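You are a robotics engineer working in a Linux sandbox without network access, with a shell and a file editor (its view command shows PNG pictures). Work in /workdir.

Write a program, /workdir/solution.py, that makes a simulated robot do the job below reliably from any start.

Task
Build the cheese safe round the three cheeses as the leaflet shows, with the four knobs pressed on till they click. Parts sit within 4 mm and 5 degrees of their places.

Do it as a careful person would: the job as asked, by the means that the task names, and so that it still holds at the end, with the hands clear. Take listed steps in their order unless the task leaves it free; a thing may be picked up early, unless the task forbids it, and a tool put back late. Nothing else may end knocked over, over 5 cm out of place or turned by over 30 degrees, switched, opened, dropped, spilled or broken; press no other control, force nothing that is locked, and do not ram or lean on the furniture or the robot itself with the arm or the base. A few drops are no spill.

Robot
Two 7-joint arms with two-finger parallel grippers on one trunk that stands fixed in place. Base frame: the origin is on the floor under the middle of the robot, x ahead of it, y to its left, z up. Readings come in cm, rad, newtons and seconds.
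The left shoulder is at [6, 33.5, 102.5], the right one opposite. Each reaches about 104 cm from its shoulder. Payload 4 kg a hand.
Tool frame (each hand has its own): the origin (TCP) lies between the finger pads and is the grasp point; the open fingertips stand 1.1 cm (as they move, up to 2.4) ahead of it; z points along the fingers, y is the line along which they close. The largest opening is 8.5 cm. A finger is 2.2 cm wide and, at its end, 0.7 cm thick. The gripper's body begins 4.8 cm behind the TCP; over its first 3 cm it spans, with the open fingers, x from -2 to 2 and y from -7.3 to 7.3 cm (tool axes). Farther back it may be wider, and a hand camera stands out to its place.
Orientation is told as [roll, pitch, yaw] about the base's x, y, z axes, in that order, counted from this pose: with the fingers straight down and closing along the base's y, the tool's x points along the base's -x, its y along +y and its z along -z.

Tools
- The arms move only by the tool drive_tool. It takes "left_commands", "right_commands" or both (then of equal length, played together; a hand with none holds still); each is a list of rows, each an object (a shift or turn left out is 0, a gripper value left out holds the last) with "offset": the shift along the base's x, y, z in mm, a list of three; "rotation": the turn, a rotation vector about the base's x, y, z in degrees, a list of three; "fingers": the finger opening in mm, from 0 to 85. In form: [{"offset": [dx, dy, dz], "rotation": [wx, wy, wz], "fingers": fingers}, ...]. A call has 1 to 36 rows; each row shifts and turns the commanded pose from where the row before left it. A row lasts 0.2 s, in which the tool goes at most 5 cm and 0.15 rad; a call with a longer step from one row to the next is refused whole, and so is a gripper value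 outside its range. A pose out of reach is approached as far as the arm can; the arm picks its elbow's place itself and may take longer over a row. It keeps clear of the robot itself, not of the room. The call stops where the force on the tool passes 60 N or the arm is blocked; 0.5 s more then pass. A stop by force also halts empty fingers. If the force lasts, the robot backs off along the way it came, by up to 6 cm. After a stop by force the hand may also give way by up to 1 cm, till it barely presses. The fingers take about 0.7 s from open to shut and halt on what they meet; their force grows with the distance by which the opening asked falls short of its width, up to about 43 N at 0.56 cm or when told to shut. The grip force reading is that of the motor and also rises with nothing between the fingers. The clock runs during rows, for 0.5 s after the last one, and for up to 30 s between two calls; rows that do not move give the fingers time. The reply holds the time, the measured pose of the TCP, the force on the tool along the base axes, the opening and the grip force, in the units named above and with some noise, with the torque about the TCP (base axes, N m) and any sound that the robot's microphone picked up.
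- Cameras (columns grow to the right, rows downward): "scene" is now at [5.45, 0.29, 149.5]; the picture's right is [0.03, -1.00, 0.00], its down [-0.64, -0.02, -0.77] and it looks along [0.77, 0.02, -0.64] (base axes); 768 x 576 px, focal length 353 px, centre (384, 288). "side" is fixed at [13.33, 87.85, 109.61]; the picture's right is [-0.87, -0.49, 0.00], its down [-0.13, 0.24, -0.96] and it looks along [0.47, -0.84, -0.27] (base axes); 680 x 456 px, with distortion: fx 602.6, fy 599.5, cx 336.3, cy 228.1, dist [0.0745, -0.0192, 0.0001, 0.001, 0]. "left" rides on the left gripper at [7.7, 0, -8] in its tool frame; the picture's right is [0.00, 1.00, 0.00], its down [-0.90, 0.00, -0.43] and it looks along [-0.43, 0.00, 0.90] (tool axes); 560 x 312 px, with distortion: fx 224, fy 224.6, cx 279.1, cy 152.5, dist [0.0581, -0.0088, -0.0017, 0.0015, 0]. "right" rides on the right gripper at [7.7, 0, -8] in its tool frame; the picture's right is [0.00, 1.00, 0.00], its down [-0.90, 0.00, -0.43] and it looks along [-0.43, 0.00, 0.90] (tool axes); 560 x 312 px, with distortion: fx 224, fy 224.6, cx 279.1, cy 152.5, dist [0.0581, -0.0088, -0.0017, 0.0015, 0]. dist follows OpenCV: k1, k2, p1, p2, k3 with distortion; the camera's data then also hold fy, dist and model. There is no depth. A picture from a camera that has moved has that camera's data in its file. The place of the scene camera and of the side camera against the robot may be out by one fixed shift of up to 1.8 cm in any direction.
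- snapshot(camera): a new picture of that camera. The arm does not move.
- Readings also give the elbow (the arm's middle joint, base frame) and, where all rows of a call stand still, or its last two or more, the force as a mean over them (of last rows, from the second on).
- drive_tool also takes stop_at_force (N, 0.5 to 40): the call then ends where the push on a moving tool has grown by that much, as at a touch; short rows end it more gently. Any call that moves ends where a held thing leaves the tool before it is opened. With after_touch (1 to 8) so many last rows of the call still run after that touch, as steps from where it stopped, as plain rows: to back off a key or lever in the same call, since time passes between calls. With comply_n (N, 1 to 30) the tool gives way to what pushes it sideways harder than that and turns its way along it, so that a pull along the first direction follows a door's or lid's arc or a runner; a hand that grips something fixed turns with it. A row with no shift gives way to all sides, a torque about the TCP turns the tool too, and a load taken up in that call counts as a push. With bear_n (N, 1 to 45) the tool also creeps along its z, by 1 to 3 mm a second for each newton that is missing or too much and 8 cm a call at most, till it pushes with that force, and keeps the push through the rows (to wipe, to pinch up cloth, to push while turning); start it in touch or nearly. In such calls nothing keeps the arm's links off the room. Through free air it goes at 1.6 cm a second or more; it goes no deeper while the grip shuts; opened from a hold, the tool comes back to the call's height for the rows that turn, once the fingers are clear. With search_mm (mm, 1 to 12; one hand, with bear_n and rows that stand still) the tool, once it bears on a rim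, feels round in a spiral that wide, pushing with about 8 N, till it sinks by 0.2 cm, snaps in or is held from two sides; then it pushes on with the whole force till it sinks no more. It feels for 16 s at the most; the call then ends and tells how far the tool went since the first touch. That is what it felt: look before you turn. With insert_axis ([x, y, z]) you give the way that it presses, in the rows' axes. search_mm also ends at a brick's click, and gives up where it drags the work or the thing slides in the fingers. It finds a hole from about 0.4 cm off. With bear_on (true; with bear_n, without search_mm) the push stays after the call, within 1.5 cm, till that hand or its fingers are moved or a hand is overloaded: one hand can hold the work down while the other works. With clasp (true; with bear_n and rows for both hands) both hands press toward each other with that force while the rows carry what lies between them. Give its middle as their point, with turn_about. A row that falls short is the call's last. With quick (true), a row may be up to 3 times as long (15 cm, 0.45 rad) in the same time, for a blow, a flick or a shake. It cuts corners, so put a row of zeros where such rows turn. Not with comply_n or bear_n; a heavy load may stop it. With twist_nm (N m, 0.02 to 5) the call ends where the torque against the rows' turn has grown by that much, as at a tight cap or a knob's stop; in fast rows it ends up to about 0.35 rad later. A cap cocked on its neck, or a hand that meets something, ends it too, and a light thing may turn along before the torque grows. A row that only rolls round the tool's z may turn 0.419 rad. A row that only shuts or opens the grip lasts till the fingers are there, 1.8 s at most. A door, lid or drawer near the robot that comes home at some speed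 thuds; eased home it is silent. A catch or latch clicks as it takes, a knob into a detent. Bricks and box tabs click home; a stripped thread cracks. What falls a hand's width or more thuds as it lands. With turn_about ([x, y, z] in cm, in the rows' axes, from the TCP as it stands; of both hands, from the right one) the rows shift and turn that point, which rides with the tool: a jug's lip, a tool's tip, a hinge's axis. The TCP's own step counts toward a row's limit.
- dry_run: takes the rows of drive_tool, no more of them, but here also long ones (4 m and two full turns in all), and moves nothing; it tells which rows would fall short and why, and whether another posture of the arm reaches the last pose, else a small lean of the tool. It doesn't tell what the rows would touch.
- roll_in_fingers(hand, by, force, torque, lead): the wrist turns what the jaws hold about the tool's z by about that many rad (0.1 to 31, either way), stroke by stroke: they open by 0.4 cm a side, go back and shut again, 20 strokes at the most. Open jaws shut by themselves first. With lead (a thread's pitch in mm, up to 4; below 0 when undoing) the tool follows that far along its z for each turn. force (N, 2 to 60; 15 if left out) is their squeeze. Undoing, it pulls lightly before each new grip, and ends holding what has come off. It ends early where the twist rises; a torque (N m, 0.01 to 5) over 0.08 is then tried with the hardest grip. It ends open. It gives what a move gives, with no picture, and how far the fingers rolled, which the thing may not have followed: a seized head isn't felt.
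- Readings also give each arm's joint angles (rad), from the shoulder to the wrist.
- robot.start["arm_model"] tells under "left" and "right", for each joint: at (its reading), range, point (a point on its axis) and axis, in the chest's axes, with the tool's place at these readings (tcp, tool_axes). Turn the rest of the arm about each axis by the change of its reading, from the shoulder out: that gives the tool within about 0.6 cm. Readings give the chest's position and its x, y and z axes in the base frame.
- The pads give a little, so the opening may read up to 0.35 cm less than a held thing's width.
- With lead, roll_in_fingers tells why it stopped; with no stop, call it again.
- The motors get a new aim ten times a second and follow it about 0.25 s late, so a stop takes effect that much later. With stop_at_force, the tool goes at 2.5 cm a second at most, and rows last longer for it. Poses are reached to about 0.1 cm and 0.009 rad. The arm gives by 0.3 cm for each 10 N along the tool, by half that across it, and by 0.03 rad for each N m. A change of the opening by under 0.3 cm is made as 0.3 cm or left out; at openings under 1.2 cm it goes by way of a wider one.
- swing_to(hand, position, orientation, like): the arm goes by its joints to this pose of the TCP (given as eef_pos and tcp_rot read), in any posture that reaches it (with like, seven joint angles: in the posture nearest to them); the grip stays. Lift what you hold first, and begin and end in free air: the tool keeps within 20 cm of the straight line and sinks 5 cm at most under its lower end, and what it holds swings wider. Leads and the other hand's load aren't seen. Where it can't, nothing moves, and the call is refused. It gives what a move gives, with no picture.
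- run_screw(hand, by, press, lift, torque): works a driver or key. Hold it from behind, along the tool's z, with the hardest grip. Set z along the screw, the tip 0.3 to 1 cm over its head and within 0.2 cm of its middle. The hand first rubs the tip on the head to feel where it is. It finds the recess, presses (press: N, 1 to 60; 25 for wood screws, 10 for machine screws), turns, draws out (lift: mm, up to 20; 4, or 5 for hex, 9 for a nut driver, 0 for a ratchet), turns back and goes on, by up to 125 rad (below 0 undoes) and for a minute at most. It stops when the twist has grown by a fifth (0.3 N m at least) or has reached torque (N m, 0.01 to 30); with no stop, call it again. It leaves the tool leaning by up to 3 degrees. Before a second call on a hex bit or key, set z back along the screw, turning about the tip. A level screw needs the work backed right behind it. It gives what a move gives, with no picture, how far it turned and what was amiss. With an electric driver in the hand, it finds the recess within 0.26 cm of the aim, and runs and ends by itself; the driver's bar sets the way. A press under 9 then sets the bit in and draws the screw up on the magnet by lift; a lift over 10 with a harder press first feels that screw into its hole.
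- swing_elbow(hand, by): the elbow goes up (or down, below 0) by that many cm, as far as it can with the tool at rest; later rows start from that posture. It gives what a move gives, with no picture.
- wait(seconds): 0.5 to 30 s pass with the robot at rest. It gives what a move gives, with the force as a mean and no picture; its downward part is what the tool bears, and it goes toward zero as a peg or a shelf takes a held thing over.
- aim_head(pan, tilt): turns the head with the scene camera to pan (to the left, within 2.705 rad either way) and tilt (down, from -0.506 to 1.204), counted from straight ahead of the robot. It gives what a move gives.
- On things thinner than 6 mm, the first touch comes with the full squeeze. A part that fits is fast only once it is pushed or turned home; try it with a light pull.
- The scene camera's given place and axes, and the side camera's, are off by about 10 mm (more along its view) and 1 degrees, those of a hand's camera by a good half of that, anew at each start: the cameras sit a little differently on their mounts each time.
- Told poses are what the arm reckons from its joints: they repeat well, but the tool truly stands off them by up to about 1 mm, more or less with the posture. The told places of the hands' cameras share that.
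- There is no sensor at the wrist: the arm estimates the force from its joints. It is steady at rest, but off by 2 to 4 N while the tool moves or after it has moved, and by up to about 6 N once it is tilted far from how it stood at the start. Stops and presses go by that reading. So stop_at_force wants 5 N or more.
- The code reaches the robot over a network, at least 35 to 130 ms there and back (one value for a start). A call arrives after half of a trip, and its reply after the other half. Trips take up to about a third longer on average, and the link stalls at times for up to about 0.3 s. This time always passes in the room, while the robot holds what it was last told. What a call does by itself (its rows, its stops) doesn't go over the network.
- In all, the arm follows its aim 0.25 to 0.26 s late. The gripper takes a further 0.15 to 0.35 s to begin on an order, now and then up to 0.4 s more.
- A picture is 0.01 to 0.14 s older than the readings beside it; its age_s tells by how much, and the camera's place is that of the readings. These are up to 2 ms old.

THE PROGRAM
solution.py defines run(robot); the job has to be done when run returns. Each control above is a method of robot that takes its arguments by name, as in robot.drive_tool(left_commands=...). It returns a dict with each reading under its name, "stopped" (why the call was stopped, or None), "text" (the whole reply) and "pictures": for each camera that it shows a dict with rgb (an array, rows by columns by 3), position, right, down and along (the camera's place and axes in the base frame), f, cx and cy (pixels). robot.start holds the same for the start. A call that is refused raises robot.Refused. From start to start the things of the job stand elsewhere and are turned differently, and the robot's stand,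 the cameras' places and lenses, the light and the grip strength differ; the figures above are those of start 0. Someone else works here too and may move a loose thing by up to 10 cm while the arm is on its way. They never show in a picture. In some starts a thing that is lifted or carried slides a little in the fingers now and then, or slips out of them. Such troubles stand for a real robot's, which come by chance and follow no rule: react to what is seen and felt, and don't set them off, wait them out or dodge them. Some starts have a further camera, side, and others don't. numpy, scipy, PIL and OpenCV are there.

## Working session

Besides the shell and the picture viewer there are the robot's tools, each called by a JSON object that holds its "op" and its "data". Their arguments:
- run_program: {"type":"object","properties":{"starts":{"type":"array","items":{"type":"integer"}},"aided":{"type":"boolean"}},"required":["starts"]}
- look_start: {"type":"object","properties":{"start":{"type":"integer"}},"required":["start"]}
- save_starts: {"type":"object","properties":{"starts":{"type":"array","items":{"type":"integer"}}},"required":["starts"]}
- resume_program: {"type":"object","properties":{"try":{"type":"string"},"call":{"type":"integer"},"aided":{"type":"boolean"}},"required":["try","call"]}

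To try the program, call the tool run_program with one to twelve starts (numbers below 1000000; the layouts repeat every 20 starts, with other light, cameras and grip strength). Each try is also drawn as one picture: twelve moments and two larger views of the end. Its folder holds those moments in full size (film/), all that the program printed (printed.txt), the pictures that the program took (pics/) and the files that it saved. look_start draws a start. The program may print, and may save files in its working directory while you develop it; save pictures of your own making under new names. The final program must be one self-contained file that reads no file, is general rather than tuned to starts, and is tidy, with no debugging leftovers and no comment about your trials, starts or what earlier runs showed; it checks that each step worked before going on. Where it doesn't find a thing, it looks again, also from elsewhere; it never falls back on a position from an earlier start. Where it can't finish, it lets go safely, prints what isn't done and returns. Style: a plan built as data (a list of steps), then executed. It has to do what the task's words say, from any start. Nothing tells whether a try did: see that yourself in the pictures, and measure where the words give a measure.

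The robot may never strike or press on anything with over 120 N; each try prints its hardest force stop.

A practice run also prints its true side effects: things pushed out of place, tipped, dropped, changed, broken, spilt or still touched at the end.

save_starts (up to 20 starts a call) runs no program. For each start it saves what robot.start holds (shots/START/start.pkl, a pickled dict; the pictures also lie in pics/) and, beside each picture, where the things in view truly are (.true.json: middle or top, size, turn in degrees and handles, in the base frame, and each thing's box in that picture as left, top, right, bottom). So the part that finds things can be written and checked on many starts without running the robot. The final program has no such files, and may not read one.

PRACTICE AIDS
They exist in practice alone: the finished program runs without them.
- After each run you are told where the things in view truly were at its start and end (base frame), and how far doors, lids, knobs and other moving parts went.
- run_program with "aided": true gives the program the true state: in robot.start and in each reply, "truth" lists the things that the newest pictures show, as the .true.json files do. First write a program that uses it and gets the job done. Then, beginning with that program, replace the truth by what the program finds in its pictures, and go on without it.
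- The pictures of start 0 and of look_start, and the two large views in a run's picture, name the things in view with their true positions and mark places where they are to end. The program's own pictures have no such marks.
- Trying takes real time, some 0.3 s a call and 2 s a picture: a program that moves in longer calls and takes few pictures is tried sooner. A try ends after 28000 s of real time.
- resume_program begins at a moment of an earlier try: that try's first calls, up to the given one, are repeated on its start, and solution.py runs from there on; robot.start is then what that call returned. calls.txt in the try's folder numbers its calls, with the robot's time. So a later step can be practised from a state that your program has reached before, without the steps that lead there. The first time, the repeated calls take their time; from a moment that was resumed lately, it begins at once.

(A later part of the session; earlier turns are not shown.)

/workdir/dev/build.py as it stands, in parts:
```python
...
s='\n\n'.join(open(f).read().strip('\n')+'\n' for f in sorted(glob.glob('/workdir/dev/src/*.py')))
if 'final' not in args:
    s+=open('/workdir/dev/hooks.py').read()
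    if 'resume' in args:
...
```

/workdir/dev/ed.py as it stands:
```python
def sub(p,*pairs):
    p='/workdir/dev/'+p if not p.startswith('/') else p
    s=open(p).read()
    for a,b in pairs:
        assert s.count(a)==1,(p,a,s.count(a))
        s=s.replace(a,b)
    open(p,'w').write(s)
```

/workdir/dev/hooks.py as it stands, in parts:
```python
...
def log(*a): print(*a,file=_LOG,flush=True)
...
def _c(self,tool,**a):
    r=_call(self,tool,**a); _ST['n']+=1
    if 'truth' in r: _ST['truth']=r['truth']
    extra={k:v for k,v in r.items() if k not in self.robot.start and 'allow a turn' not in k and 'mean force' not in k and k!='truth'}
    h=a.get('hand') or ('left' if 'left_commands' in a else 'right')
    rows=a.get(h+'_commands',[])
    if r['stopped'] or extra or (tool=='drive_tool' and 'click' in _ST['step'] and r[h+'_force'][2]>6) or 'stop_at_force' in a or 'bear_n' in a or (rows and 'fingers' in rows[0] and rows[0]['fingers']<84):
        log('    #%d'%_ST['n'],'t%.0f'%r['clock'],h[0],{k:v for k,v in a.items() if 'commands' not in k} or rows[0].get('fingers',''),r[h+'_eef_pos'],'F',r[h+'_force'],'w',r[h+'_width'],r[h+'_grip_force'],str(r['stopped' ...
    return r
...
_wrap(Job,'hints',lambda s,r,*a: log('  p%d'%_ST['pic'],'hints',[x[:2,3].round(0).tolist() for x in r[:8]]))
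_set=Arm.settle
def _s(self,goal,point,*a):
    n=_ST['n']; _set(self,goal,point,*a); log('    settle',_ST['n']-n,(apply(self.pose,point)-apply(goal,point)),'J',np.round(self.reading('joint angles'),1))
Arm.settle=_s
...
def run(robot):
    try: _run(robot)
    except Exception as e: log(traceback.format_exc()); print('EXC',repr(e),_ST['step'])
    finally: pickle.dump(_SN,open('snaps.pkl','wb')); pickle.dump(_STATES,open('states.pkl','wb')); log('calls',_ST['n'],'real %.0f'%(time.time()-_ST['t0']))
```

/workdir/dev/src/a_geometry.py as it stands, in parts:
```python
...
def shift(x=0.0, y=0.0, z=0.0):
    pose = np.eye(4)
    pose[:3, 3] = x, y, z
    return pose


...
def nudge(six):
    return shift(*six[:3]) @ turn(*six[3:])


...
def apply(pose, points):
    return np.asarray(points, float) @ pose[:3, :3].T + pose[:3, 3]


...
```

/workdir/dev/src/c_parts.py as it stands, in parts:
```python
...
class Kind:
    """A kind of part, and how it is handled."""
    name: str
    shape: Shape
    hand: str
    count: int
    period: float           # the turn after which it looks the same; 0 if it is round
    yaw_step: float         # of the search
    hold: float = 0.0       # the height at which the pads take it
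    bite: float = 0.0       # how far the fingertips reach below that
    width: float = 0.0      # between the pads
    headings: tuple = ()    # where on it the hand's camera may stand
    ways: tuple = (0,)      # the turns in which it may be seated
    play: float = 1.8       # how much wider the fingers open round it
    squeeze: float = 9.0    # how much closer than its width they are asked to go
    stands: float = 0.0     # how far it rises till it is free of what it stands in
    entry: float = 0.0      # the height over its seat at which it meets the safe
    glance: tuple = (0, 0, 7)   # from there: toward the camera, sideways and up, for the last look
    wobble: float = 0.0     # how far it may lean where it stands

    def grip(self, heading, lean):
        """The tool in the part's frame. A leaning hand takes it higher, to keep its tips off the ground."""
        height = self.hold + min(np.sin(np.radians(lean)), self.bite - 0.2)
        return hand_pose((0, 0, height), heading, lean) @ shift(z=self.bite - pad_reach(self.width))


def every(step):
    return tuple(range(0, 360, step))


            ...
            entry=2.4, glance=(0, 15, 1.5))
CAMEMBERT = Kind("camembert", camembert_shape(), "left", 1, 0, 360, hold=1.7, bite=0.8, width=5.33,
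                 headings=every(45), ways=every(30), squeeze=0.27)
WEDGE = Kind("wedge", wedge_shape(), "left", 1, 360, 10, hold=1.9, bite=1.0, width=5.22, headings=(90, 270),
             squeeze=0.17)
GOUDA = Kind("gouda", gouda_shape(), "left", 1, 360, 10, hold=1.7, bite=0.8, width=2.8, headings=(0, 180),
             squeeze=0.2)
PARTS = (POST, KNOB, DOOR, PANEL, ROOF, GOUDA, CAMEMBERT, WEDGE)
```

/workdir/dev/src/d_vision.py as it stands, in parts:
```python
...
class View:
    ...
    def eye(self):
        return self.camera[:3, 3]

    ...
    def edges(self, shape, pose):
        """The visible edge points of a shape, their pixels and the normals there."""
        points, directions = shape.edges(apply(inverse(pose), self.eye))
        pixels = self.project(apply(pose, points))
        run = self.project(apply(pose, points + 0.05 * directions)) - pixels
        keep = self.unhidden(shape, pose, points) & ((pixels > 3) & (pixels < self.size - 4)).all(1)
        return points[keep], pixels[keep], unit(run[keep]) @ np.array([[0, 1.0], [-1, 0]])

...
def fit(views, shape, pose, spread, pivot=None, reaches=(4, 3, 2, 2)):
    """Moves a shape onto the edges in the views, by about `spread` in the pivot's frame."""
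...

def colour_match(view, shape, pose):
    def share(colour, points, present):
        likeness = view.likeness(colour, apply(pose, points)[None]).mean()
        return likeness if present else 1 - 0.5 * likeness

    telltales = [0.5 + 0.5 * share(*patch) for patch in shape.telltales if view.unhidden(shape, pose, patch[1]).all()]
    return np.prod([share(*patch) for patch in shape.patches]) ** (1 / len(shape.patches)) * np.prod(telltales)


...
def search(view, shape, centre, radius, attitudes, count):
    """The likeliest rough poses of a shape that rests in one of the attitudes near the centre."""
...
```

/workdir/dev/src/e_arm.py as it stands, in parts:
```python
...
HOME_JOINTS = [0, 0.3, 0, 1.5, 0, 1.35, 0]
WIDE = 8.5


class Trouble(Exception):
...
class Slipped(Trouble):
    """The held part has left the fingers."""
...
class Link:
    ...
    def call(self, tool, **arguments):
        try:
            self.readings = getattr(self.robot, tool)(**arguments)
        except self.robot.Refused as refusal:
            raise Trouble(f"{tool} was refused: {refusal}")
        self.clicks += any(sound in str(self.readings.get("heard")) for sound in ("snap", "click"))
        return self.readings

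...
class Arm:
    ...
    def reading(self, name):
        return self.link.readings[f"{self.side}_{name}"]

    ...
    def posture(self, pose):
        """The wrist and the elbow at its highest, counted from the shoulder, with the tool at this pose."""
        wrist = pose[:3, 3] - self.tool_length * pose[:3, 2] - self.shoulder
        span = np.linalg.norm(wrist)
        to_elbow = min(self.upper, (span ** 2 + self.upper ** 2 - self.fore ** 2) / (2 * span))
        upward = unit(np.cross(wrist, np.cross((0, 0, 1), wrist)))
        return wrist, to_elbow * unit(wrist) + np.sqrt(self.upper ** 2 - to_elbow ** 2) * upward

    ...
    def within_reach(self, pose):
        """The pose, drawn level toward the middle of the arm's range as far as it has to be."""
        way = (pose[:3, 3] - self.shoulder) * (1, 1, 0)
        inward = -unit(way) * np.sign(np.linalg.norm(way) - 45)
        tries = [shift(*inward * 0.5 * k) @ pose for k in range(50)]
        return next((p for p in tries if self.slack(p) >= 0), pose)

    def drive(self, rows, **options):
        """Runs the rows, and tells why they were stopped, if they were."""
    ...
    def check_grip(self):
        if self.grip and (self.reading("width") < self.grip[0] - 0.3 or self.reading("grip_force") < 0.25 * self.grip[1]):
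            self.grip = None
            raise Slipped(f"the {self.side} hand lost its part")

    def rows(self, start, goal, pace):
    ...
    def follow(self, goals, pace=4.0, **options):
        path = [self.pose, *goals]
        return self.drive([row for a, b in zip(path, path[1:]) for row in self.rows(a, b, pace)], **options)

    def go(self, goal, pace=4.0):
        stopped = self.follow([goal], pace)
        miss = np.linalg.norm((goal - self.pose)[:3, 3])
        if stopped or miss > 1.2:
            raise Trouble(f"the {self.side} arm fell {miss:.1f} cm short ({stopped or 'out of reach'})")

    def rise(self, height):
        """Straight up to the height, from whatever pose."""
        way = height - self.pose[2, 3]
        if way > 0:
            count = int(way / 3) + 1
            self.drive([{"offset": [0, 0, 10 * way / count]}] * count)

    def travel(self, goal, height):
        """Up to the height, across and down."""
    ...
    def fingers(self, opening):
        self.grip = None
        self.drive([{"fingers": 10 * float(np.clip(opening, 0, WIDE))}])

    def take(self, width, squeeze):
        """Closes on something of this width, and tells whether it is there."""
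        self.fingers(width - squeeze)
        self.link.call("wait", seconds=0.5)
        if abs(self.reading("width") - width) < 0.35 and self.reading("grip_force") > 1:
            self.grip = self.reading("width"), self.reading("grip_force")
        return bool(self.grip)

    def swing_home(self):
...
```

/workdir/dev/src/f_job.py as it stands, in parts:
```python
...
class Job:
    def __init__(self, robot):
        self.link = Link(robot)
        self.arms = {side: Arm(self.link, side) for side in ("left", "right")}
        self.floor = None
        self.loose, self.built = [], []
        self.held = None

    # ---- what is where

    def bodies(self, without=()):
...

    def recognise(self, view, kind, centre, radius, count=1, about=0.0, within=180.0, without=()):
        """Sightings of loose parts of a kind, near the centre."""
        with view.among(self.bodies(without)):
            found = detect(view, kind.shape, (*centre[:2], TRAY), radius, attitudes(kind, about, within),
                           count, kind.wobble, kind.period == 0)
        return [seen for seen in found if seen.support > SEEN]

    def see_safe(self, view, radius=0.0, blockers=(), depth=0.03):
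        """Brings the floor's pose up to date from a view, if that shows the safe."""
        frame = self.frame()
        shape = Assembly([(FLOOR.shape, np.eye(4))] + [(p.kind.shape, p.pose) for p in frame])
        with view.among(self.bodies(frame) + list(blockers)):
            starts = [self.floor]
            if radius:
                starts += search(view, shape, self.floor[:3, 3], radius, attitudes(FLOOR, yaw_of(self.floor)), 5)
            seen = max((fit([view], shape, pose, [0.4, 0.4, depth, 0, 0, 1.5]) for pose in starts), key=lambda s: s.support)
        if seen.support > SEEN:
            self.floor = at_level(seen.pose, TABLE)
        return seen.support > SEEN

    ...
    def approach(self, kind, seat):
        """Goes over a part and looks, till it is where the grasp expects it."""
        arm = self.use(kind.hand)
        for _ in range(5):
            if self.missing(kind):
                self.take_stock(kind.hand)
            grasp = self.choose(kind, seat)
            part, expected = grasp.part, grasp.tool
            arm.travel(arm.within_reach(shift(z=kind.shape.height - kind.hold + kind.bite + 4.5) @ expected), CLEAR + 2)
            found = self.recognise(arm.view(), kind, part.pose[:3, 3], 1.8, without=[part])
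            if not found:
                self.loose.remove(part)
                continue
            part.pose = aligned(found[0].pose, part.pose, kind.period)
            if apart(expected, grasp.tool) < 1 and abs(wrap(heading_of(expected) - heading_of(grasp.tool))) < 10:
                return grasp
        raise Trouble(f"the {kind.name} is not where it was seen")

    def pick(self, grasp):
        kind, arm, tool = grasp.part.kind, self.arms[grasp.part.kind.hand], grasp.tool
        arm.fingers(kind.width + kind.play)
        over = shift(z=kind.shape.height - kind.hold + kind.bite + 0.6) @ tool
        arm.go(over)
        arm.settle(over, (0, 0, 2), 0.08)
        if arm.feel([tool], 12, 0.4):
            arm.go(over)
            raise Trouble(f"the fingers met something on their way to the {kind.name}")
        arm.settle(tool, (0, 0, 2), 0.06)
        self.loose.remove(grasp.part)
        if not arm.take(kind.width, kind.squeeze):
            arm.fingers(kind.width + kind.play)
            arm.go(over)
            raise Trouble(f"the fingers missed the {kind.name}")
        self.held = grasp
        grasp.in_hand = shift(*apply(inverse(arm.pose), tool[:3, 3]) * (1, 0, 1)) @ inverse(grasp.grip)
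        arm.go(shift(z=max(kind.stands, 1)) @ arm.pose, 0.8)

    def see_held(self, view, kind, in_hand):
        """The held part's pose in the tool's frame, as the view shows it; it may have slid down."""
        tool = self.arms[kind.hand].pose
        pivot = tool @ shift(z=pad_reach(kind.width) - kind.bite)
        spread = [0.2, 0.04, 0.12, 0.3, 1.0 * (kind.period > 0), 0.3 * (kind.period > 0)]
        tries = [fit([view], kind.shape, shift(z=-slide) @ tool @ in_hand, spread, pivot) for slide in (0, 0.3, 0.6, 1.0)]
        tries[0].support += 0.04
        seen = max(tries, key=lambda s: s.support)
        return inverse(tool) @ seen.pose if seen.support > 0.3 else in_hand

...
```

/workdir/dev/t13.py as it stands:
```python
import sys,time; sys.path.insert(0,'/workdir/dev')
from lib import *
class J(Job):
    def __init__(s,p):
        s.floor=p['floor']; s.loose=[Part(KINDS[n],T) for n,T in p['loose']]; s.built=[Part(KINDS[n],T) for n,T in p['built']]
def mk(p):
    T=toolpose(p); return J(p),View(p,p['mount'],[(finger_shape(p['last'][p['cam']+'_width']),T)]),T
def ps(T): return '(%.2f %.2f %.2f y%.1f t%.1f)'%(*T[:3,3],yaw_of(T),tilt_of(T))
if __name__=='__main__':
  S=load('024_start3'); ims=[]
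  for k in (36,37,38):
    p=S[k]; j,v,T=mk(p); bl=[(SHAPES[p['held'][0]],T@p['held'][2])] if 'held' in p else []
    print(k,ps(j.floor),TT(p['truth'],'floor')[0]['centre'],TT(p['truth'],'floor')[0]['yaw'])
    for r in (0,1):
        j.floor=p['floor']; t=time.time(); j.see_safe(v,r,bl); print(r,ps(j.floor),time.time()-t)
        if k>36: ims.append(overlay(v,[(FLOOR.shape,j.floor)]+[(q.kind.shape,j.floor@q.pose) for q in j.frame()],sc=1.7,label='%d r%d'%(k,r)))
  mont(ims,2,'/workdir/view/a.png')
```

View /workdir/view/a.png

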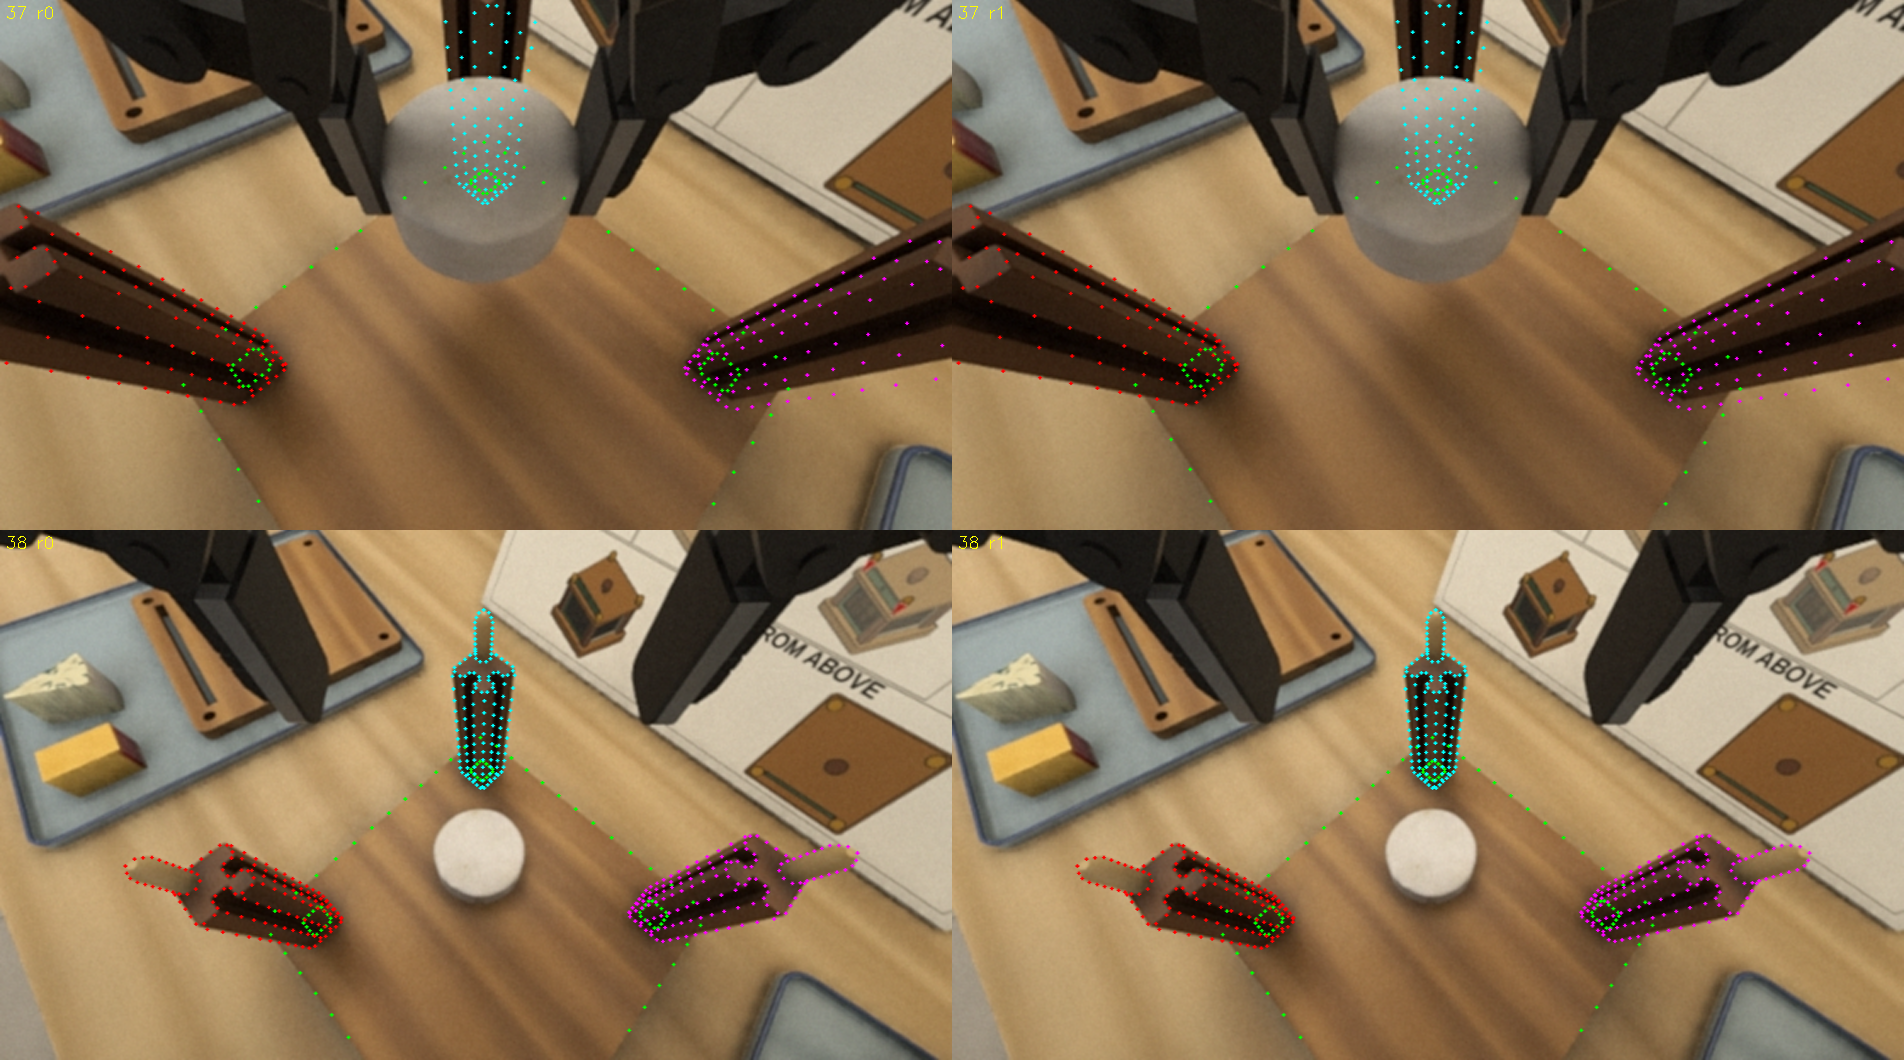

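```bash
cd /workdir; cat > /tmp/e.py <<'E'
import sys; sys.path.insert(0,'/workdir/dev')
from ed import sub
sub('src/c_parts.py',
('''    squeeze: float = 9.0    # how much closer than its width they are asked to go
''','''    soft: bool = False      # whether a firm grip would dent it
'''),
('''hold=1.7, bite=0.8, width=5.33,
                 headings=every(45), ways=every(30), squeeze=0.27)''','''hold=1.7, bite=0.8, width=5.3,
                 headings=every(45), ways=every(30), soft=True)'''),
('''width=5.22, headings=(90, 270),
             squeeze=0.17)''','''width=5.2, headings=(90, 270),
             soft=True)'''),
('''             squeeze=0.2)''','''             soft=True)'''))
sub('src/d_vision.py',
('''def colour_match(''','''def best_fit(view, shape, poses, spread):
    """Fits from each pose, then from beside the best so far, which may have caught on the wrong edges."""
    best = max((fit([view], shape, pose, spread) for pose in poses), key=lambda seen: seen.support)
    for axis, sign in itertools.product((5, 0, 1), (1, -1)):
        if spread[axis]:
            seen = fit([view], shape, best.pose @ nudge(0.6 * sign * np.eye(6)[axis] * spread), spread)
            best = seen if seen.support > best.support + 0.01 else best
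    return best


def colour_match('''))
sub('src/e_arm.py',
('''WIDE = 8.5
''','''WIDE = 8.5
LEG = 9                     # rows between two looks at the elbow
'''),
('''        if self.grip and (self.reading("width") < self.grip[0] - 0.3 or self.reading("grip_force") < 0.25 * self.grip[1]):
            self.grip = None
            raise Slipped(f"the {self.side} hand lost its part")
''','''        """A light grip's force is noisy, so only several low readings count as a loss."""
        if not self.grip:
            return
        width, force = self.grip
        for _ in range(4):
            if self.reading("width") > width - 0.3 and self.reading("grip_force") > 0.25 * force:
                return
            self.link.call("wait", seconds=0.5)
        self.grip = None
        raise Slipped(f"the {self.side} hand lost its part")
'''),
('''        stopped = self.follow([goal], pace)
        miss =''','''        """A straight move through free air. A stop for a part that is in fact still held doesn't end it."""
        for _ in range(10):
            rows = self.rows(self.pose, goal, pace)
            stopped = self.drive(rows[:LEG])
            if stopped and "held thing" not in stopped:
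                break
            if pace > 2:
                self.raise_elbow()
            if not stopped and len(rows) <= LEG:
                break
        miss ='''),
('''    def rise(self, height):''','''    def raise_elbow(self):
        """Left to itself, the elbow drifts out to the side, where a wall may be."""
        off = self.posture(self.pose)[1] + self.shoulder - self.reading("elbow")
        if np.linalg.norm(off) > 10 and off[2] > 1:
            self.link.call("swing_elbow", hand=self.side, by=float(off[2]))

    def rise(self, height):'''),
('''    def take(self, width, squeeze):
        """Closes on something of this width, and tells whether it is there."""
        self.fingers(width - squeeze)
        self.link.call("wait", seconds=0.5)
        if abs(self.reading("width") - width) < 0.35 and self.reading("grip_force") > 1:
            self.grip = self.reading("width"), self.reading("grip_force")
        return bool(self.grip)
''','''    def squeeze(self, opening):
        """Closes to the opening, and tells the mean force of the grip."""
        self.fingers(opening)
        return np.mean([self.link.call("wait", seconds=0.5)[f"{self.side}_grip_force"] for _ in range(3)])

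    def take(self, width):
        """Shuts the fingers on something of this width, and tells whether it is there."""
        force = self.squeeze(0)
        if abs(self.reading("width") - width) < 0.35:
            self.grip = self.reading("width"), force
        return bool(self.grip)

    def take_softly(self, width):
        """Closes a hair farther each time till the pads just press; jaws that stall would bite hard."""
        opening = width - 0.075
        for _ in range(16):
            force = self.squeeze(opening)
            if force > 1:
                self.grip = self.reading("width"), force
                break
            self.fingers(width + 0.7)
            opening -= 0.01 if force > 0.25 else 0.02
        return bool(self.grip)
'''))
sub('src/f_job.py',
('''        self.held = None

    # ---- what''','''        self.held = None
        self.clicks_before = 0

    # ---- what'''),
('''            seen = max((fit([view], shape, pose, [0.4, 0.4, depth, 0, 0, 1.5]) for pose in starts), key=lambda s: s.support)
''','''            seen = best_fit(view, shape, starts, [0.4, 0.4, depth, 0, 0, 1.5])
'''),
('''            arm.travel(arm.within_reach(shift(z=kind.shape.height''','''            arm.fingers(kind.width + kind.play)
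            arm.travel(arm.within_reach(shift(z=kind.shape.height'''),
('''        arm.fingers(kind.width + kind.play)
        over = shift''','''        over = shift'''),
('''        if not arm.take(kind.width, kind.squeeze):''','''        if not (arm.take_softly if kind.soft else arm.take)(kind.width):'''),
('''        spread = [0.2, 0.04, 0.12, 0.3, 1.0 * (kind.period > 0), 0.3 * (kind.period > 0)]
        tries = [fit([view], kind.shape, shift(z=-slide) @ tool @ in_hand, spread, pivot) for slide in (0, 0.3, 0.6, 1.0)]
''','''        depth, slides = (0, (0,)) if kind.soft else (0.12, (0, 0.3, 0.6, 1.0))
        spread = [0.2, 0.04, depth, 0.3, 1.0 * (kind.period > 0), 0.3 * (kind.period > 0)]
        tries = [fit([view], kind.shape, shift(z=-slide) @ tool @ in_hand, spread, pivot) for slide in slides]
'''))
sub('hooks.py',
("if r['stopped'] or extra or","if r['stopped'] or extra or tool=='swing_elbow' or"),
("(rows and 'fingers' in rows[0] and rows[0]['fingers']<84)","0"),
("_set=Arm.settle","""_sq=Arm.squeeze
def _q(self,o):
    f=_sq(self,o); log('    squeeze #%d %.3f -> w %.2f F %.1f'%(_ST['n'],o,self.reading('width'),f),self.reading('eef_pos')); return f
Arm.squeeze=_q
_set=Arm.settle"""),
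("log('    settle',_ST['n']-n,(apply(self.pose,point)-apply(goal,point)),'J',np.round(self.reading('joint angles'),1))","_ST['n']-n>4 and log('    settle',_ST['n']-n,(apply(self.pose,point)-apply(goal,point)),'J',np.round(self.reading('joint angles'),1))"),
("    if 'truth' in r: _ST['truth']=r['truth']\n","    if 'truth' in r: _ST['truth']=r['truth']\n    for h,sg in(('left',1),('right',-1)): _ST['el'+h]=max(_ST.get('el'+h,0),sg*r[h+'_elbow'][1])\n"),
("log('calls',_ST['n'],","log('elbows',_ST.get('elleft'),_ST.get('elright'),'calls',_ST['n'],"))
E
python3 /tmp/e.py; python3 dev/t13.py; python3 dev/build.py
```

```text
36 (52.32 -6.73 74.00 y3.6 t0.0) [52.3, -6.6, 75.3] -86.0
0 (52.18 -6.48 74.00 y4.5 t0.0) 0.24750924110412598
1 (52.18 -6.48 74.00 y4.5 t0.0) 0.4085559844970703
37 (52.12 -6.64 74.00 y3.7 t0.0) [52.3, -6.6, 75.3] -86.0
0 (52.16 -6.45 74.00 y4.5 t0.0) 0.2004988193511963
1 (52.16 -6.45 74.00 y4.5 t0.0) 0.42935943603515625
38 (52.01 -6.54 74.00 y3.5 t0.0) [52.3, -6.6, 75.3] -86.0
0 (52.14 -6.47 74.00 y4.5 t0.0) 0.21587705612182617
1 (52.14 -6.47 74.00 y4.5 t0.0) 0.43944406509399414
1491 lines
```

```bash
cd /workdir; cat > dev/sum.py <<'E'
"""sum.py RUN : what is unusual in the logs"""
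import sys,glob,re
for f in sorted(glob.glob(f'/workdir/runs/{sys.argv[1]}*/log.txt')):
    L=open(f).read().split('\n'); print('##',f.split('/')[-2],[l for l in L if 'calls' in l][-1:], 'swings',sum("'by'" in l for l in L),'snaps',sum('snap' in l for l in L))
    step=''; ch=[]; sq=0
    for l in L:
        out=None
        if l.startswith('=='): step=re.sub(r'put in the |  \(.*','',l[3:]); sq=0
        elif 'TROUBLE' in l or 'Error' in l or 'leant' in l or 'thud' in l: out=l
        elif 'stopped in' in l and 'changed by as much' not in l: out=l
        elif 'squeeze' in l:
            sq+=1
            if float(re.search(r'F (\S+)',l)[1])>3.3 and ' 0.000' not in l or sq==6: out=l
        elif ' inspect ' in l:
            m=re.search(r'\[(.*?)\] (\S+)',l); v=[float(x) for x in m[1].replace('|','').split()]
            if any(k in step for k in('camem','wedge','gouda')): ch.append('%.2f,%.2f,%.1f(%d)'%(v[0],v[1],v[5],sq))
            if max(abs(v[0]),abs(v[1]))>0.2 or abs(v[2])>0.25 or float(m[2])<0.55 or max(map(abs,v[3:]))>2: out=l.split('[(')[0]
        elif ' held [' in l:
            m=re.search(r'\[(.*?)\] (.*)',l); v=[float(x) for x in m[1].replace('|','').split()]
            if max(map(abs,v[:3]))>0.3 or max(map(abs,v[3:]))>2 or max(map(float,m[2].split()))<0.45: out=l
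        elif ' safe ' in l:
            if 'False' in l or float(re.search(r'\) (\S+)',l)[1])<0.55: out=l.split('[(')[0]
        elif 'recognise' in l and '[]' in l: out=l
        elif 'TRUTH' in l: out=l
        if out: print('  ',step,'|',re.sub(r'\s+',' ',out)[:int(sys.argv[2]) if len(sys.argv)>2 else 170])
    print('   cheeses',*ch)
E
python3 dev/sum.py 024 | head -30
```

```text
## 024_start0 ['calls 329 real 262'] swings 0 snaps 0
   blue cheese wedge |  #252 t390 l 50.5 [55.65, 40.56, 77.18] F [1.8, -2.2, 1.1] w 5.8 1.8 stopped in row 1 (left hand): the held thing left the tool; the commanded pose is now the measured on
   blue cheese wedge |  TROUBLE Trouble('the fingers missed the wedge')
   gouda block |  #302 t460 l 25.999999999999996 [54.16, 33.74, 77.61] F [-0.9, -2.2, 0.7] w 2.92 0.0 stopped in row 1 (left hand): the held thing left the tool; the commanded pose is now
   gouda block |  TROUBLE Trouble('the fingers missed the gouda')
   gouda block |  TROUBLE Trouble('the fingers missed the gouda')
   cheeses 0.06,-0.02,-0.0(0) -0.01,0.03,0.4(0)
## 024_start10 ['calls 299 real 230'] swings 0 snaps 0
   back right post |  p24 inspect [-0.22 -0.05 0.02 | -0.3 0.9 0.4] 0.75 
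   gouda block |  #272 t374 l 25.999999999999996 [38.95, 30.5, 77.54] F [-0.5, 0.2, 1.2] w 2.82 1.2 stopped in row 1 (left hand): the held thing left the tool; the commanded pose is now t
   gouda block |  TROUBLE Trouble('the fingers missed the gouda')
   gouda block |  TROUBLE Trouble('the fingers missed the gouda')
   cheeses 0.05,0.08,-0.0(0) 0.14,0.20,0.6(0)
## 024_start3 ['calls 305 real 236'] swings 0 snaps 0
   back right post |  p22 held [-0.02 0.24 -1.12 | 1.5 0.2 0.1] 0.46 0.50 0.47 0.64
   back right post |  p23 held [-0.02 -0.28 -0.77 | -1.5 0.1 -0.1] 0.64 0.68 0.86 0.86
   gouda block |  #277 t391 l 25.999999999999996 [38.52, 21.03, 77.61] F [1.1, 0.8, 0.7] w 2.57 0.0 stopped in row 1 (left hand): the held thing left the tool; the commanded pose is now t
   gouda block |  TROUBLE Trouble('the fingers missed the gouda')
   gouda block |  TROUBLE Trouble('the fingers missed the gouda')
   cheeses -0.20,-0.15,0.0(0) -0.06,-0.03,0.2(0)
## 024_start5 ['calls 519 real 394'] swings 0 snaps 2
   blue cheese wedge |  #243 t328 l [34.01, 31.97, 77.74] F [-0.5, 1.0, -1.6] w 5.2 3.3 stopped in row 1 (left hand): the held thing left the tool; the commanded pose is now the measured one {'
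   blue cheese wedge |  TROUBLE Trouble('the left arm fell 0.7 cm short (stopped in row 1 (left hand): the held thing left the tool; the commanded pose is now the measured one)')
   gouda block |  p43 held [0.37 0.05 -0.17 | -0.0 -1.6 0.2] 0.92 0.49 0.32 0.35
   gouda block |  p45 inspect [-0.25 -0.03 -0.02 | 0.2 -1.0 0.2] 0.92 
   door |  p59 held [-0.06 -0.31 0.12 | -1.1 0.0 -0.4] 0.69 0.64 0.61 0.62
   front left knob |  #511 t692 r [35.72, -39.77, 93.92] F [-0.1, -1.4, 0.3] w 0.0 34.1 {'the right upper arm leant on something, up to 52 N': '', 'hardest press of base, trunk or arm so far'
   front left knob |  #512 t694 r [35.69, -38.97, 92.78] F [-1.3, -3.0, -0.7] w 0.0 34.1 stopped in row 2 (right hand): the arm was blocked (upper arm on something outside); the commanded pos
   front left knob |  TROUBLE Trouble('the right arm fell 9.6 cm short (stopped in row 2 (right hand): the arm was blocked (upper arm on something outside); the commanded pose is now the meas
   front left knob |  #516 t699 r [35.84, -38.46, 89.53] F [-0.7, -1.5, -1.9] w 8.52 0.1 stopped in row 3 (right hand): the arm was blocked; the commanded pose is now the measured one {'the r
```

{"op": "run_program", "data": {"starts": [0,3,5,10,2,17], "aided": true}}

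```text
start 0: the program ran to its end; ended at 326 s after 258 calls; force stops 0; side effects: safe post3 is still touched; picture: runs/028_start0/film.png
truly, at the start (base frame, cm): cheese safe floor middle [67.4, 3.0, 75.3], turned -104.0 degrees; grooved post middle [58.7, -20.6, 81.4], turned -92.0 degrees; grooved post middle [58.5, -25.8, 81.4], turned -2.0 degrees; grooved post middle [58.3, -31.0, 81.4], turned -92.0 degrees; grooved post middle [58.2, -36.2, 81.4], turned -2.0 degrees; gauze panel middle [64.5, -28.6, 79.3], turned -92.0 degrees; gauze panel middle [68.5, -28.7, 79.3], turned -92.0 degrees; gauze panel middle [72.5, -28.9, 79.3], turned -92.0 degrees; sliding gauze door middle [76.8, -29.0, 81.1], turned -92.0 degrees; small camembert middle [57.3, 48.2, 75.7], turned -12.0 degrees; blue cheese wedge middle [55.6, 40.5, 76.0], turned -12.0 degrees; waxed gouda block middle [54.2, 33.8, 75.7], turned -12.0 degrees; cheese safe roof middle [71.1, 37.8, 76.5], turned -102.0 degrees; brass knob middle [52.5, -20.4, 75.4], turned -92.0 degrees; brass knob middle [52.3, -25.6, 75.4], turned -92.0 degrees; brass knob middle [52.1, -30.8, 75.4], turned -92.0 degrees
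truly, at the end (base frame, cm): cheese safe floor middle [56.5, 5.7, 75.3], turned -104.0 degrees; grooved post middle [66.2, -24.1, 81.4], turned -120.0 degrees; grooved post middle [62.2, -29.0, 81.4], turned -30.0 degrees; grooved post middle [60.1, -32.7, 81.4], turned -120.0 degrees; grooved post middle [64.9, 9.9, 84.2], turned -13.0 degrees; gauze panel middle [67.3, -32.6, 79.3], turned -120.0 degrees; gauze panel middle [70.6, -34.7, 79.3], turned -120.0 degrees; gauze panel middle [73.7, -36.6, 79.3], turned -120.0 degrees; sliding gauze door middle [77.8, -39.4, 81.1], turned -120.0 degrees; small camembert middle [57.3, 48.2, 75.7], turned -12.0 degrees; blue cheese wedge middle [55.6, 40.5, 76.0], turned -12.0 degrees; waxed gouda block middle [54.2, 33.8, 75.7], turned -12.0 degrees; cheese safe roof middle [71.1, 37.8, 76.5], turned -102.0 degrees; brass knob middle [60.2, -20.5, 75.4], turned -120.0 degrees; brass knob middle [57.7, -24.8, 75.4], turned -120.0 degrees; brass knob middle [55.3, -28.9, 75.4], turned -123.0 degrees
Stopped: the post would not go in. Not done: put in the back left post; put in the back right post; put in the front left post; put in the front right post; find the cheeses and the roof; put in the camembert; put in the blue cheese wedge; put in the gouda block; put in the left panel; put in the back panel; put in the right panel; put in the roof; put in the door; put in the back left knob; click the back left knob home; put in the back right knob; click the back right knob home; put in the front left knob; click the front left knob home; put in the front right knob; click the front right knob home; take the hands clear

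start 3: the program ran to its end; ended at 352 s after 253 calls; force stops 0; side effects: none; picture: runs/028_start3/film.png
truly, at the start (base frame, cm): cheese safe floor middle [52.3, -6.6, 75.3], turned -86.0 degrees; grooved post middle [44.6, -28.3, 81.4], turned -79.0 degrees; grooved post middle [45.6, -33.4, 81.4], turned 11.0 degrees; grooved post middle [46.5, -38.6, 81.4], turned -79.0 degrees; grooved post middle [47.5, -43.7, 81.4], turned 11.0 degrees; gauze panel middle [52.0, -34.9, 79.3], turned -79.0 degrees; gauze panel middle [56.0, -34.1, 79.3], turned -79.0 degrees; gauze panel middle [59.9, -33.4, 79.3], turned -79.0 degrees; sliding gauze door middle [64.1, -32.6, 81.1], turned -79.0 degrees; small camembert middle [40.4, 35.5, 75.7], turned -7.0 degrees; blue cheese wedge middle [39.5, 27.7, 76.0], turned -7.0 degrees; waxed gouda block middle [38.7, 20.9, 75.7], turned -7.0 degrees; cheese safe roof middle [55.1, 26.4, 76.5], turned -97.0 degrees; brass knob middle [38.5, -29.5, 75.4], turned -79.0 degrees; brass knob middle [39.5, -34.6, 75.4], turned -79.0 degrees; brass knob middle [40.4, -39.7, 75.4], turned -79.0 degrees
truly, at the end (base frame, cm): cheese safe floor middle [52.3, -6.6, 75.3], turned -86.0 degrees; grooved post middle [60.0, -13.2, 81.9], turned -86.0 degrees; grooved post middle [58.9, 1.1, 81.9], turned 4.0 degrees; grooved post middle [45.7, -14.3, 81.9], turned -176.0 degrees; grooved post middle [44.6, 0.0, 81.9], turned 94.0 degrees; gauze panel middle [52.0, -34.9, 79.3], turned -79.0 degrees; gauze panel middle [56.0, -34.1, 79.3], turned -79.0 degrees; gauze panel middle [59.9, -33.4, 79.3], turned -79.0 degrees; sliding gauze door middle [64.1, -32.6, 81.1], turned -79.0 degrees; small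 camembert middle [39.5, 35.9, 75.7], turned -6.0 degrees; blue cheese wedge middle [39.5, 27.7, 76.0], turned -7.0 degrees; waxed gouda block middle [38.7, 20.9, 75.7], turned -7.0 degrees; cheese safe roof middle [55.1, 26.4, 76.5], turned -97.0 degrees; brass knob middle [38.5, -29.5, 75.4], turned -79.0 degrees; brass knob middle [39.5, -34.6, 75.4], turned -79.0 degrees; brass knob middle [40.4, -39.7, 75.4], turned -79.0 degrees
EXC RuntimeError('slip') put in the camembert

start 5: the program ran to its end; ended at 898 s after 688 calls; force stops 0; side effects: none; picture: runs/028_start5/film.png
truly, at the start (base frame, cm): cheese safe floor middle [48.5, -1.0, 75.3], turned -94.0 degrees; grooved post middle [39.1, -23.6, 81.4], turned -80.0 degrees; grooved post middle [40.0, -28.8, 81.4], turned 10.0 degrees; grooved post middle [40.9, -33.9, 81.4], turned -80.0 degrees; grooved post middle [41.8, -39.0, 81.4], turned 10.0 degrees; gauze panel middle [46.5, -30.3, 79.3], turned -80.0 degrees; gauze panel middle [50.4, -29.6, 79.3], turned -80.0 degrees; gauze panel middle [54.3, -28.9, 79.3], turned -80.0 degrees; sliding gauze door middle [58.6, -28.1, 81.1], turned -80.0 degrees; small camembert middle [35.4, 39.6, 75.7], turned -10.0 degrees; blue cheese wedge middle [34.0, 31.9, 76.0], turned -10.0 degrees; waxed gouda block middle [32.8, 25.1, 75.7], turned -10.0 degrees; cheese safe roof middle [49.5, 29.7, 76.5], turned -100.0 degrees; brass knob middle [33.0, -24.7, 75.4], turned -80.0 degrees; brass knob middle [33.9, -29.8, 75.4], turned -80.0 degrees; brass knob middle [34.8, -35.0, 75.4], turned -80.0 degrees
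truly, at the end (base frame, cm): cheese safe floor middle [48.5, -0.9, 75.3], turned -94.0 degrees; grooved post middle [55.2, -8.6, 81.9], turned -94.0 degrees; grooved post middle [56.2, 5.8, 81.9], turned -5.0 degrees; grooved post middle [40.8, -7.6, 82.0], turned 176.0 degrees; grooved post middle [41.8, 6.8, 81.9], turned 86.0 degrees; gauze panel middle [55.7, -1.4, 81.5], turned -94.0 degrees; gauze panel middle [49.0, 6.4, 81.5], turned -4.0 degrees; gauze panel middle [48.0, -8.0, 81.5], turned -4.0 degrees; sliding gauze door middle [41.3, -0.3, 83.3], turned -94.0 degrees; small camembert middle [51.2, 1.8, 77.9], turned -14.0 degrees; blue cheese wedge middle [50.7, -4.5, 78.2], turned -4.0 degrees; waxed gouda block middle [45.2, -0.7, 77.9], turned 85.0 degrees; cheese safe roof middle [48.6, -0.9, 88.7], turned -94.0 degrees; brass knob middle [56.9, 6.3, 88.9], turned -82.0 degrees; brass knob middle [55.7, -9.3, 88.9], turned -84.0 degrees; brass knob middle [40.1, -8.1, 88.9], turned 104.0 degrees
The cheese safe is built.

start 10: the program ran to its end; ended at 888 s after 684 calls; force stops 0; side effects: none; picture: runs/028_start10/film.png
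truly, at the start (base frame, cm): cheese safe floor middle [53.7, 5.8, 75.3], turned -88.0 degrees; grooved post middle [44.5, -18.0, 81.4], turned -95.0 degrees; grooved post middle [44.0, -23.1, 81.4], turned -5.0 degrees; grooved post middle [43.5, -28.3, 81.4], turned -95.0 degrees; grooved post middle [43.1, -33.5, 81.4], turned -5.0 degrees; gauze panel middle [49.8, -26.3, 79.3], turned -95.0 degrees; gauze panel middle [53.8, -26.6, 79.3], turned -95.0 degrees; gauze panel middle [57.8, -27.0, 79.3], turned -95.0 degrees; sliding gauze door middle [62.1, -27.4, 81.1], turned -95.0 degrees; small camembert middle [39.0, 45.3, 75.7], turned 0.0 degrees; blue cheese wedge middle [39.0, 37.5, 76.0], turned 0.0 degrees; waxed gouda block middle [39.0, 30.6, 75.7], turned 0.0 degrees; cheese safe roof middle [54.7, 38.0, 76.5], turned -90.0 degrees; brass knob middle [38.3, -17.4, 75.4], turned -95.0 degrees; brass knob middle [37.8, -22.6, 75.4], turned -95.0 degrees; brass knob middle [37.4, -27.8, 75.4], turned -95.0 degrees
truly, at the end (base frame, cm): cheese safe floor middle [53.7, 5.7, 75.3], turned -88.0 degrees; grooved post middle [60.7, 13.1, 81.9], turned 3.0 degrees; grooved post middle [46.3, 12.7, 81.9], turned 92.0 degrees; grooved post middle [61.2, -1.3, 81.9], turned -88.0 degrees; grooved post middle [46.8, -1.7, 82.0], turned -178.0 degrees; gauze panel middle [53.5, 12.9, 81.5], turned -178.0 degrees; gauze panel middle [61.0, 5.9, 81.5], turned -88.0 degrees; gauze panel middle [54.0, -1.5, 81.5], turned -178.0 degrees; sliding gauze door middle [46.6, 5.5, 83.3], turned -88.0 degrees; small camembert middle [56.1, 8.6, 77.9], turned 1.0 degrees; blue cheese wedge middle [56.3, 2.4, 78.2], turned 2.0 degrees; waxed gouda block middle [50.4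, 5.7, 77.9], turned 92.0 degrees; cheese safe roof middle [53.8, 5.7, 88.7], turned -88.0 degrees; brass knob middle [61.3, 13.7, 88.9], turned -123.0 degrees; brass knob middle [61.8, -1.8, 88.9], turned -93.0 degrees; brass knob middle [45.7, 13.3, 88.9], turned -93.0 degrees
The cheese safe is built.

start 2: the program ran to its end; ended at 945 s after 699 calls; force stops 0; side effects: none; picture: runs/028_start2/film.png
truly, at the start (base frame, cm): cheese safe floor middle [62.1, 5.4, 75.3], turned -89.0 degrees; grooved post middle [55.3, -21.0, 81.4], turned -90.0 degrees; grooved post middle [55.3, -26.2, 81.4], turned 0.0 degrees; grooved post middle [55.2, -31.4, 81.4], turned -90.0 degrees; grooved post middle [55.2, -36.6, 81.4], turned 0.0 degrees; gauze panel middle [61.3, -28.8, 79.3], turned -90.0 degrees; gauze panel middle [65.3, -28.8, 79.3], turned -90.0 degrees; gauze panel middle [69.3, -28.9, 79.3], turned -90.0 degrees; sliding gauze door middle [73.6, -28.9, 81.1], turned -90.0 degrees; small camembert middle [48.8, 42.6, 75.7], turned 15.0 degrees; blue cheese wedge middle [50.8, 35.1, 76.0], turned 15.0 degrees; waxed gouda block middle [52.5, 28.4, 75.7], turned 15.0 degrees; cheese safe roof middle [65.8, 39.5, 76.5], turned -75.0 degrees; brass knob middle [49.1, -21.0, 75.4], turned -90.0 degrees; brass knob middle [49.0, -26.2, 75.4], turned -90.0 degrees; brass knob middle [49.0, -31.4, 75.4], turned -90.0 degrees
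truly, at the end (base frame, cm): cheese safe floor middle [52.1, 5.2, 75.3], turned -89.0 degrees; grooved post middle [59.2, 12.6, 81.9], turned 1.0 degrees; grooved post middle [44.8, 12.3, 81.9], turned 91.0 degrees; grooved post middle [59.5, -1.8, 81.9], turned -88.0 degrees; grooved post middle [45.0, -2.1, 81.9], turned -179.0 degrees; gauze panel middle [52.0, 12.4, 81.5], turned -179.0 degrees; gauze panel middle [59.3, 5.4, 81.5], turned -89.0 degrees; gauze panel middle [52.2, -1.9, 81.5], turned -179.0 degrees; sliding gauze door middle [44.9, 5.1, 83.3], turned -89.0 degrees; small camembert middle [54.5, 8.1, 77.9], turned 16.0 degrees; blue cheese wedge middle [54.6, 1.8, 78.2], turned 1.0 degrees; waxed gouda block middle [48.7, 5.1, 77.9], turned 92.0 degrees; cheese safe roof middle [52.2, 5.2, 88.7], turned -89.0 degrees; brass knob middle [59.8, 13.2, 88.9], turned -90.0 degrees; brass knob middle [60.1, -2.4, 88.9], turned -89.0 degrees; brass knob middle [44.2, 12.9, 88.9], turned -90.0 degrees
The cheese safe is built.

start 17: the program ran to its end; ended at 152 s after 119 calls; force stops 0; side effects: none; picture: runs/028_start17/film.png
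truly, at the start (base frame, cm): cheese safe floor middle [48.8, -9.3, 75.3], turned -112.0 degrees; grooved post middle [39.5, -31.7, 81.4], turned -96.0 degrees; grooved post middle [38.9, -36.9, 81.4], turned -6.0 degrees; grooved post middle [38.3, -42.0, 81.4], turned -96.0 degrees; grooved post middle [37.8, -47.2, 81.4], turned -6.0 degrees; gauze panel middle [44.7, -40.1, 79.3], turned -96.0 degrees; gauze panel middle [48.7, -40.5, 79.3], turned -96.0 degrees; gauze panel middle [52.6, -41.0, 79.3], turned -96.0 degrees; sliding gauze door middle [56.9, -41.4, 81.1], turned -96.0 degrees; small camembert middle [33.4, 27.9, 75.7], turned -3.0 degrees; blue cheese wedge middle [33.0, 20.1, 76.0], turned -3.0 degrees; waxed gouda block middle [32.6, 13.2, 75.7], turned -3.0 degrees; cheese safe roof middle [48.7, 19.7, 76.5], turned -93.0 degrees; brass knob middle [33.3, -31.0, 75.4], turned -96.0 degrees; brass knob middle [32.7, -36.2, 75.4], turned -96.0 degrees; brass knob middle [32.2, -41.4, 75.4], turned -96.0 degrees
truly, at the end (base frame, cm): cheese safe floor middle [48.8, -9.3, 75.3], turned -112.0 degrees; grooved post middle [39.5, -31.7, 81.4], turned -96.0 degrees; grooved post middle [38.9, -36.9, 81.4], turned -6.0 degrees; grooved post middle [38.3, -42.0, 81.4], turned -96.0 degrees; grooved post middle [37.8, -47.2, 81.4], turned -6.0 degrees; gauze panel middle [44.7, -40.1, 79.3], turned -96.0 degrees; gauze panel middle [48.7, -40.5, 79.3], turned -96.0 degrees; gauze panel middle [52.6, -41.0, 79.3], turned -96.0 degrees; sliding gauze door middle [56.9, -41.4, 81.1], turned -96.0 degrees; small camembert middle [33.4, 27.9, 75.7], turned -3.0 degrees; blue cheese wedge middle [33.0, 20.1, 76.0], turned -3.0 degrees; waxed gouda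 block middle [32.6, 13.2, 75.7], turned -3.0 degrees; cheese safe roof middle [48.7, 19.7, 76.5], turned -93.0 degrees; brass knob middle [33.3, -31.0, 75.4], turned -96.0 degrees; brass knob middle [32.7, -36.2, 75.4], turned -96.0 degrees; brass knob middle [32.2, -41.4, 75.4], turned -96.0 degrees
Stopped: the floor was not seen from enough sides. Not done: calibrate the right camera; find the posts, panels, door and knobs; put in the back left post; put in the back right post; put in the front left post; put in the front right post; find the cheeses and the roof; put in the camembert; put in the blue cheese wedge; put in the gouda block; put in the left panel; put in the back panel; put in the right panel; put in the roof; put in the door; put in the back left knob; click the back left knob home; put in the back right knob; click the back right knob home; put in the front left knob; click the front left knob home; put in the front right knob; click the front right knob home; take the hands clear
```

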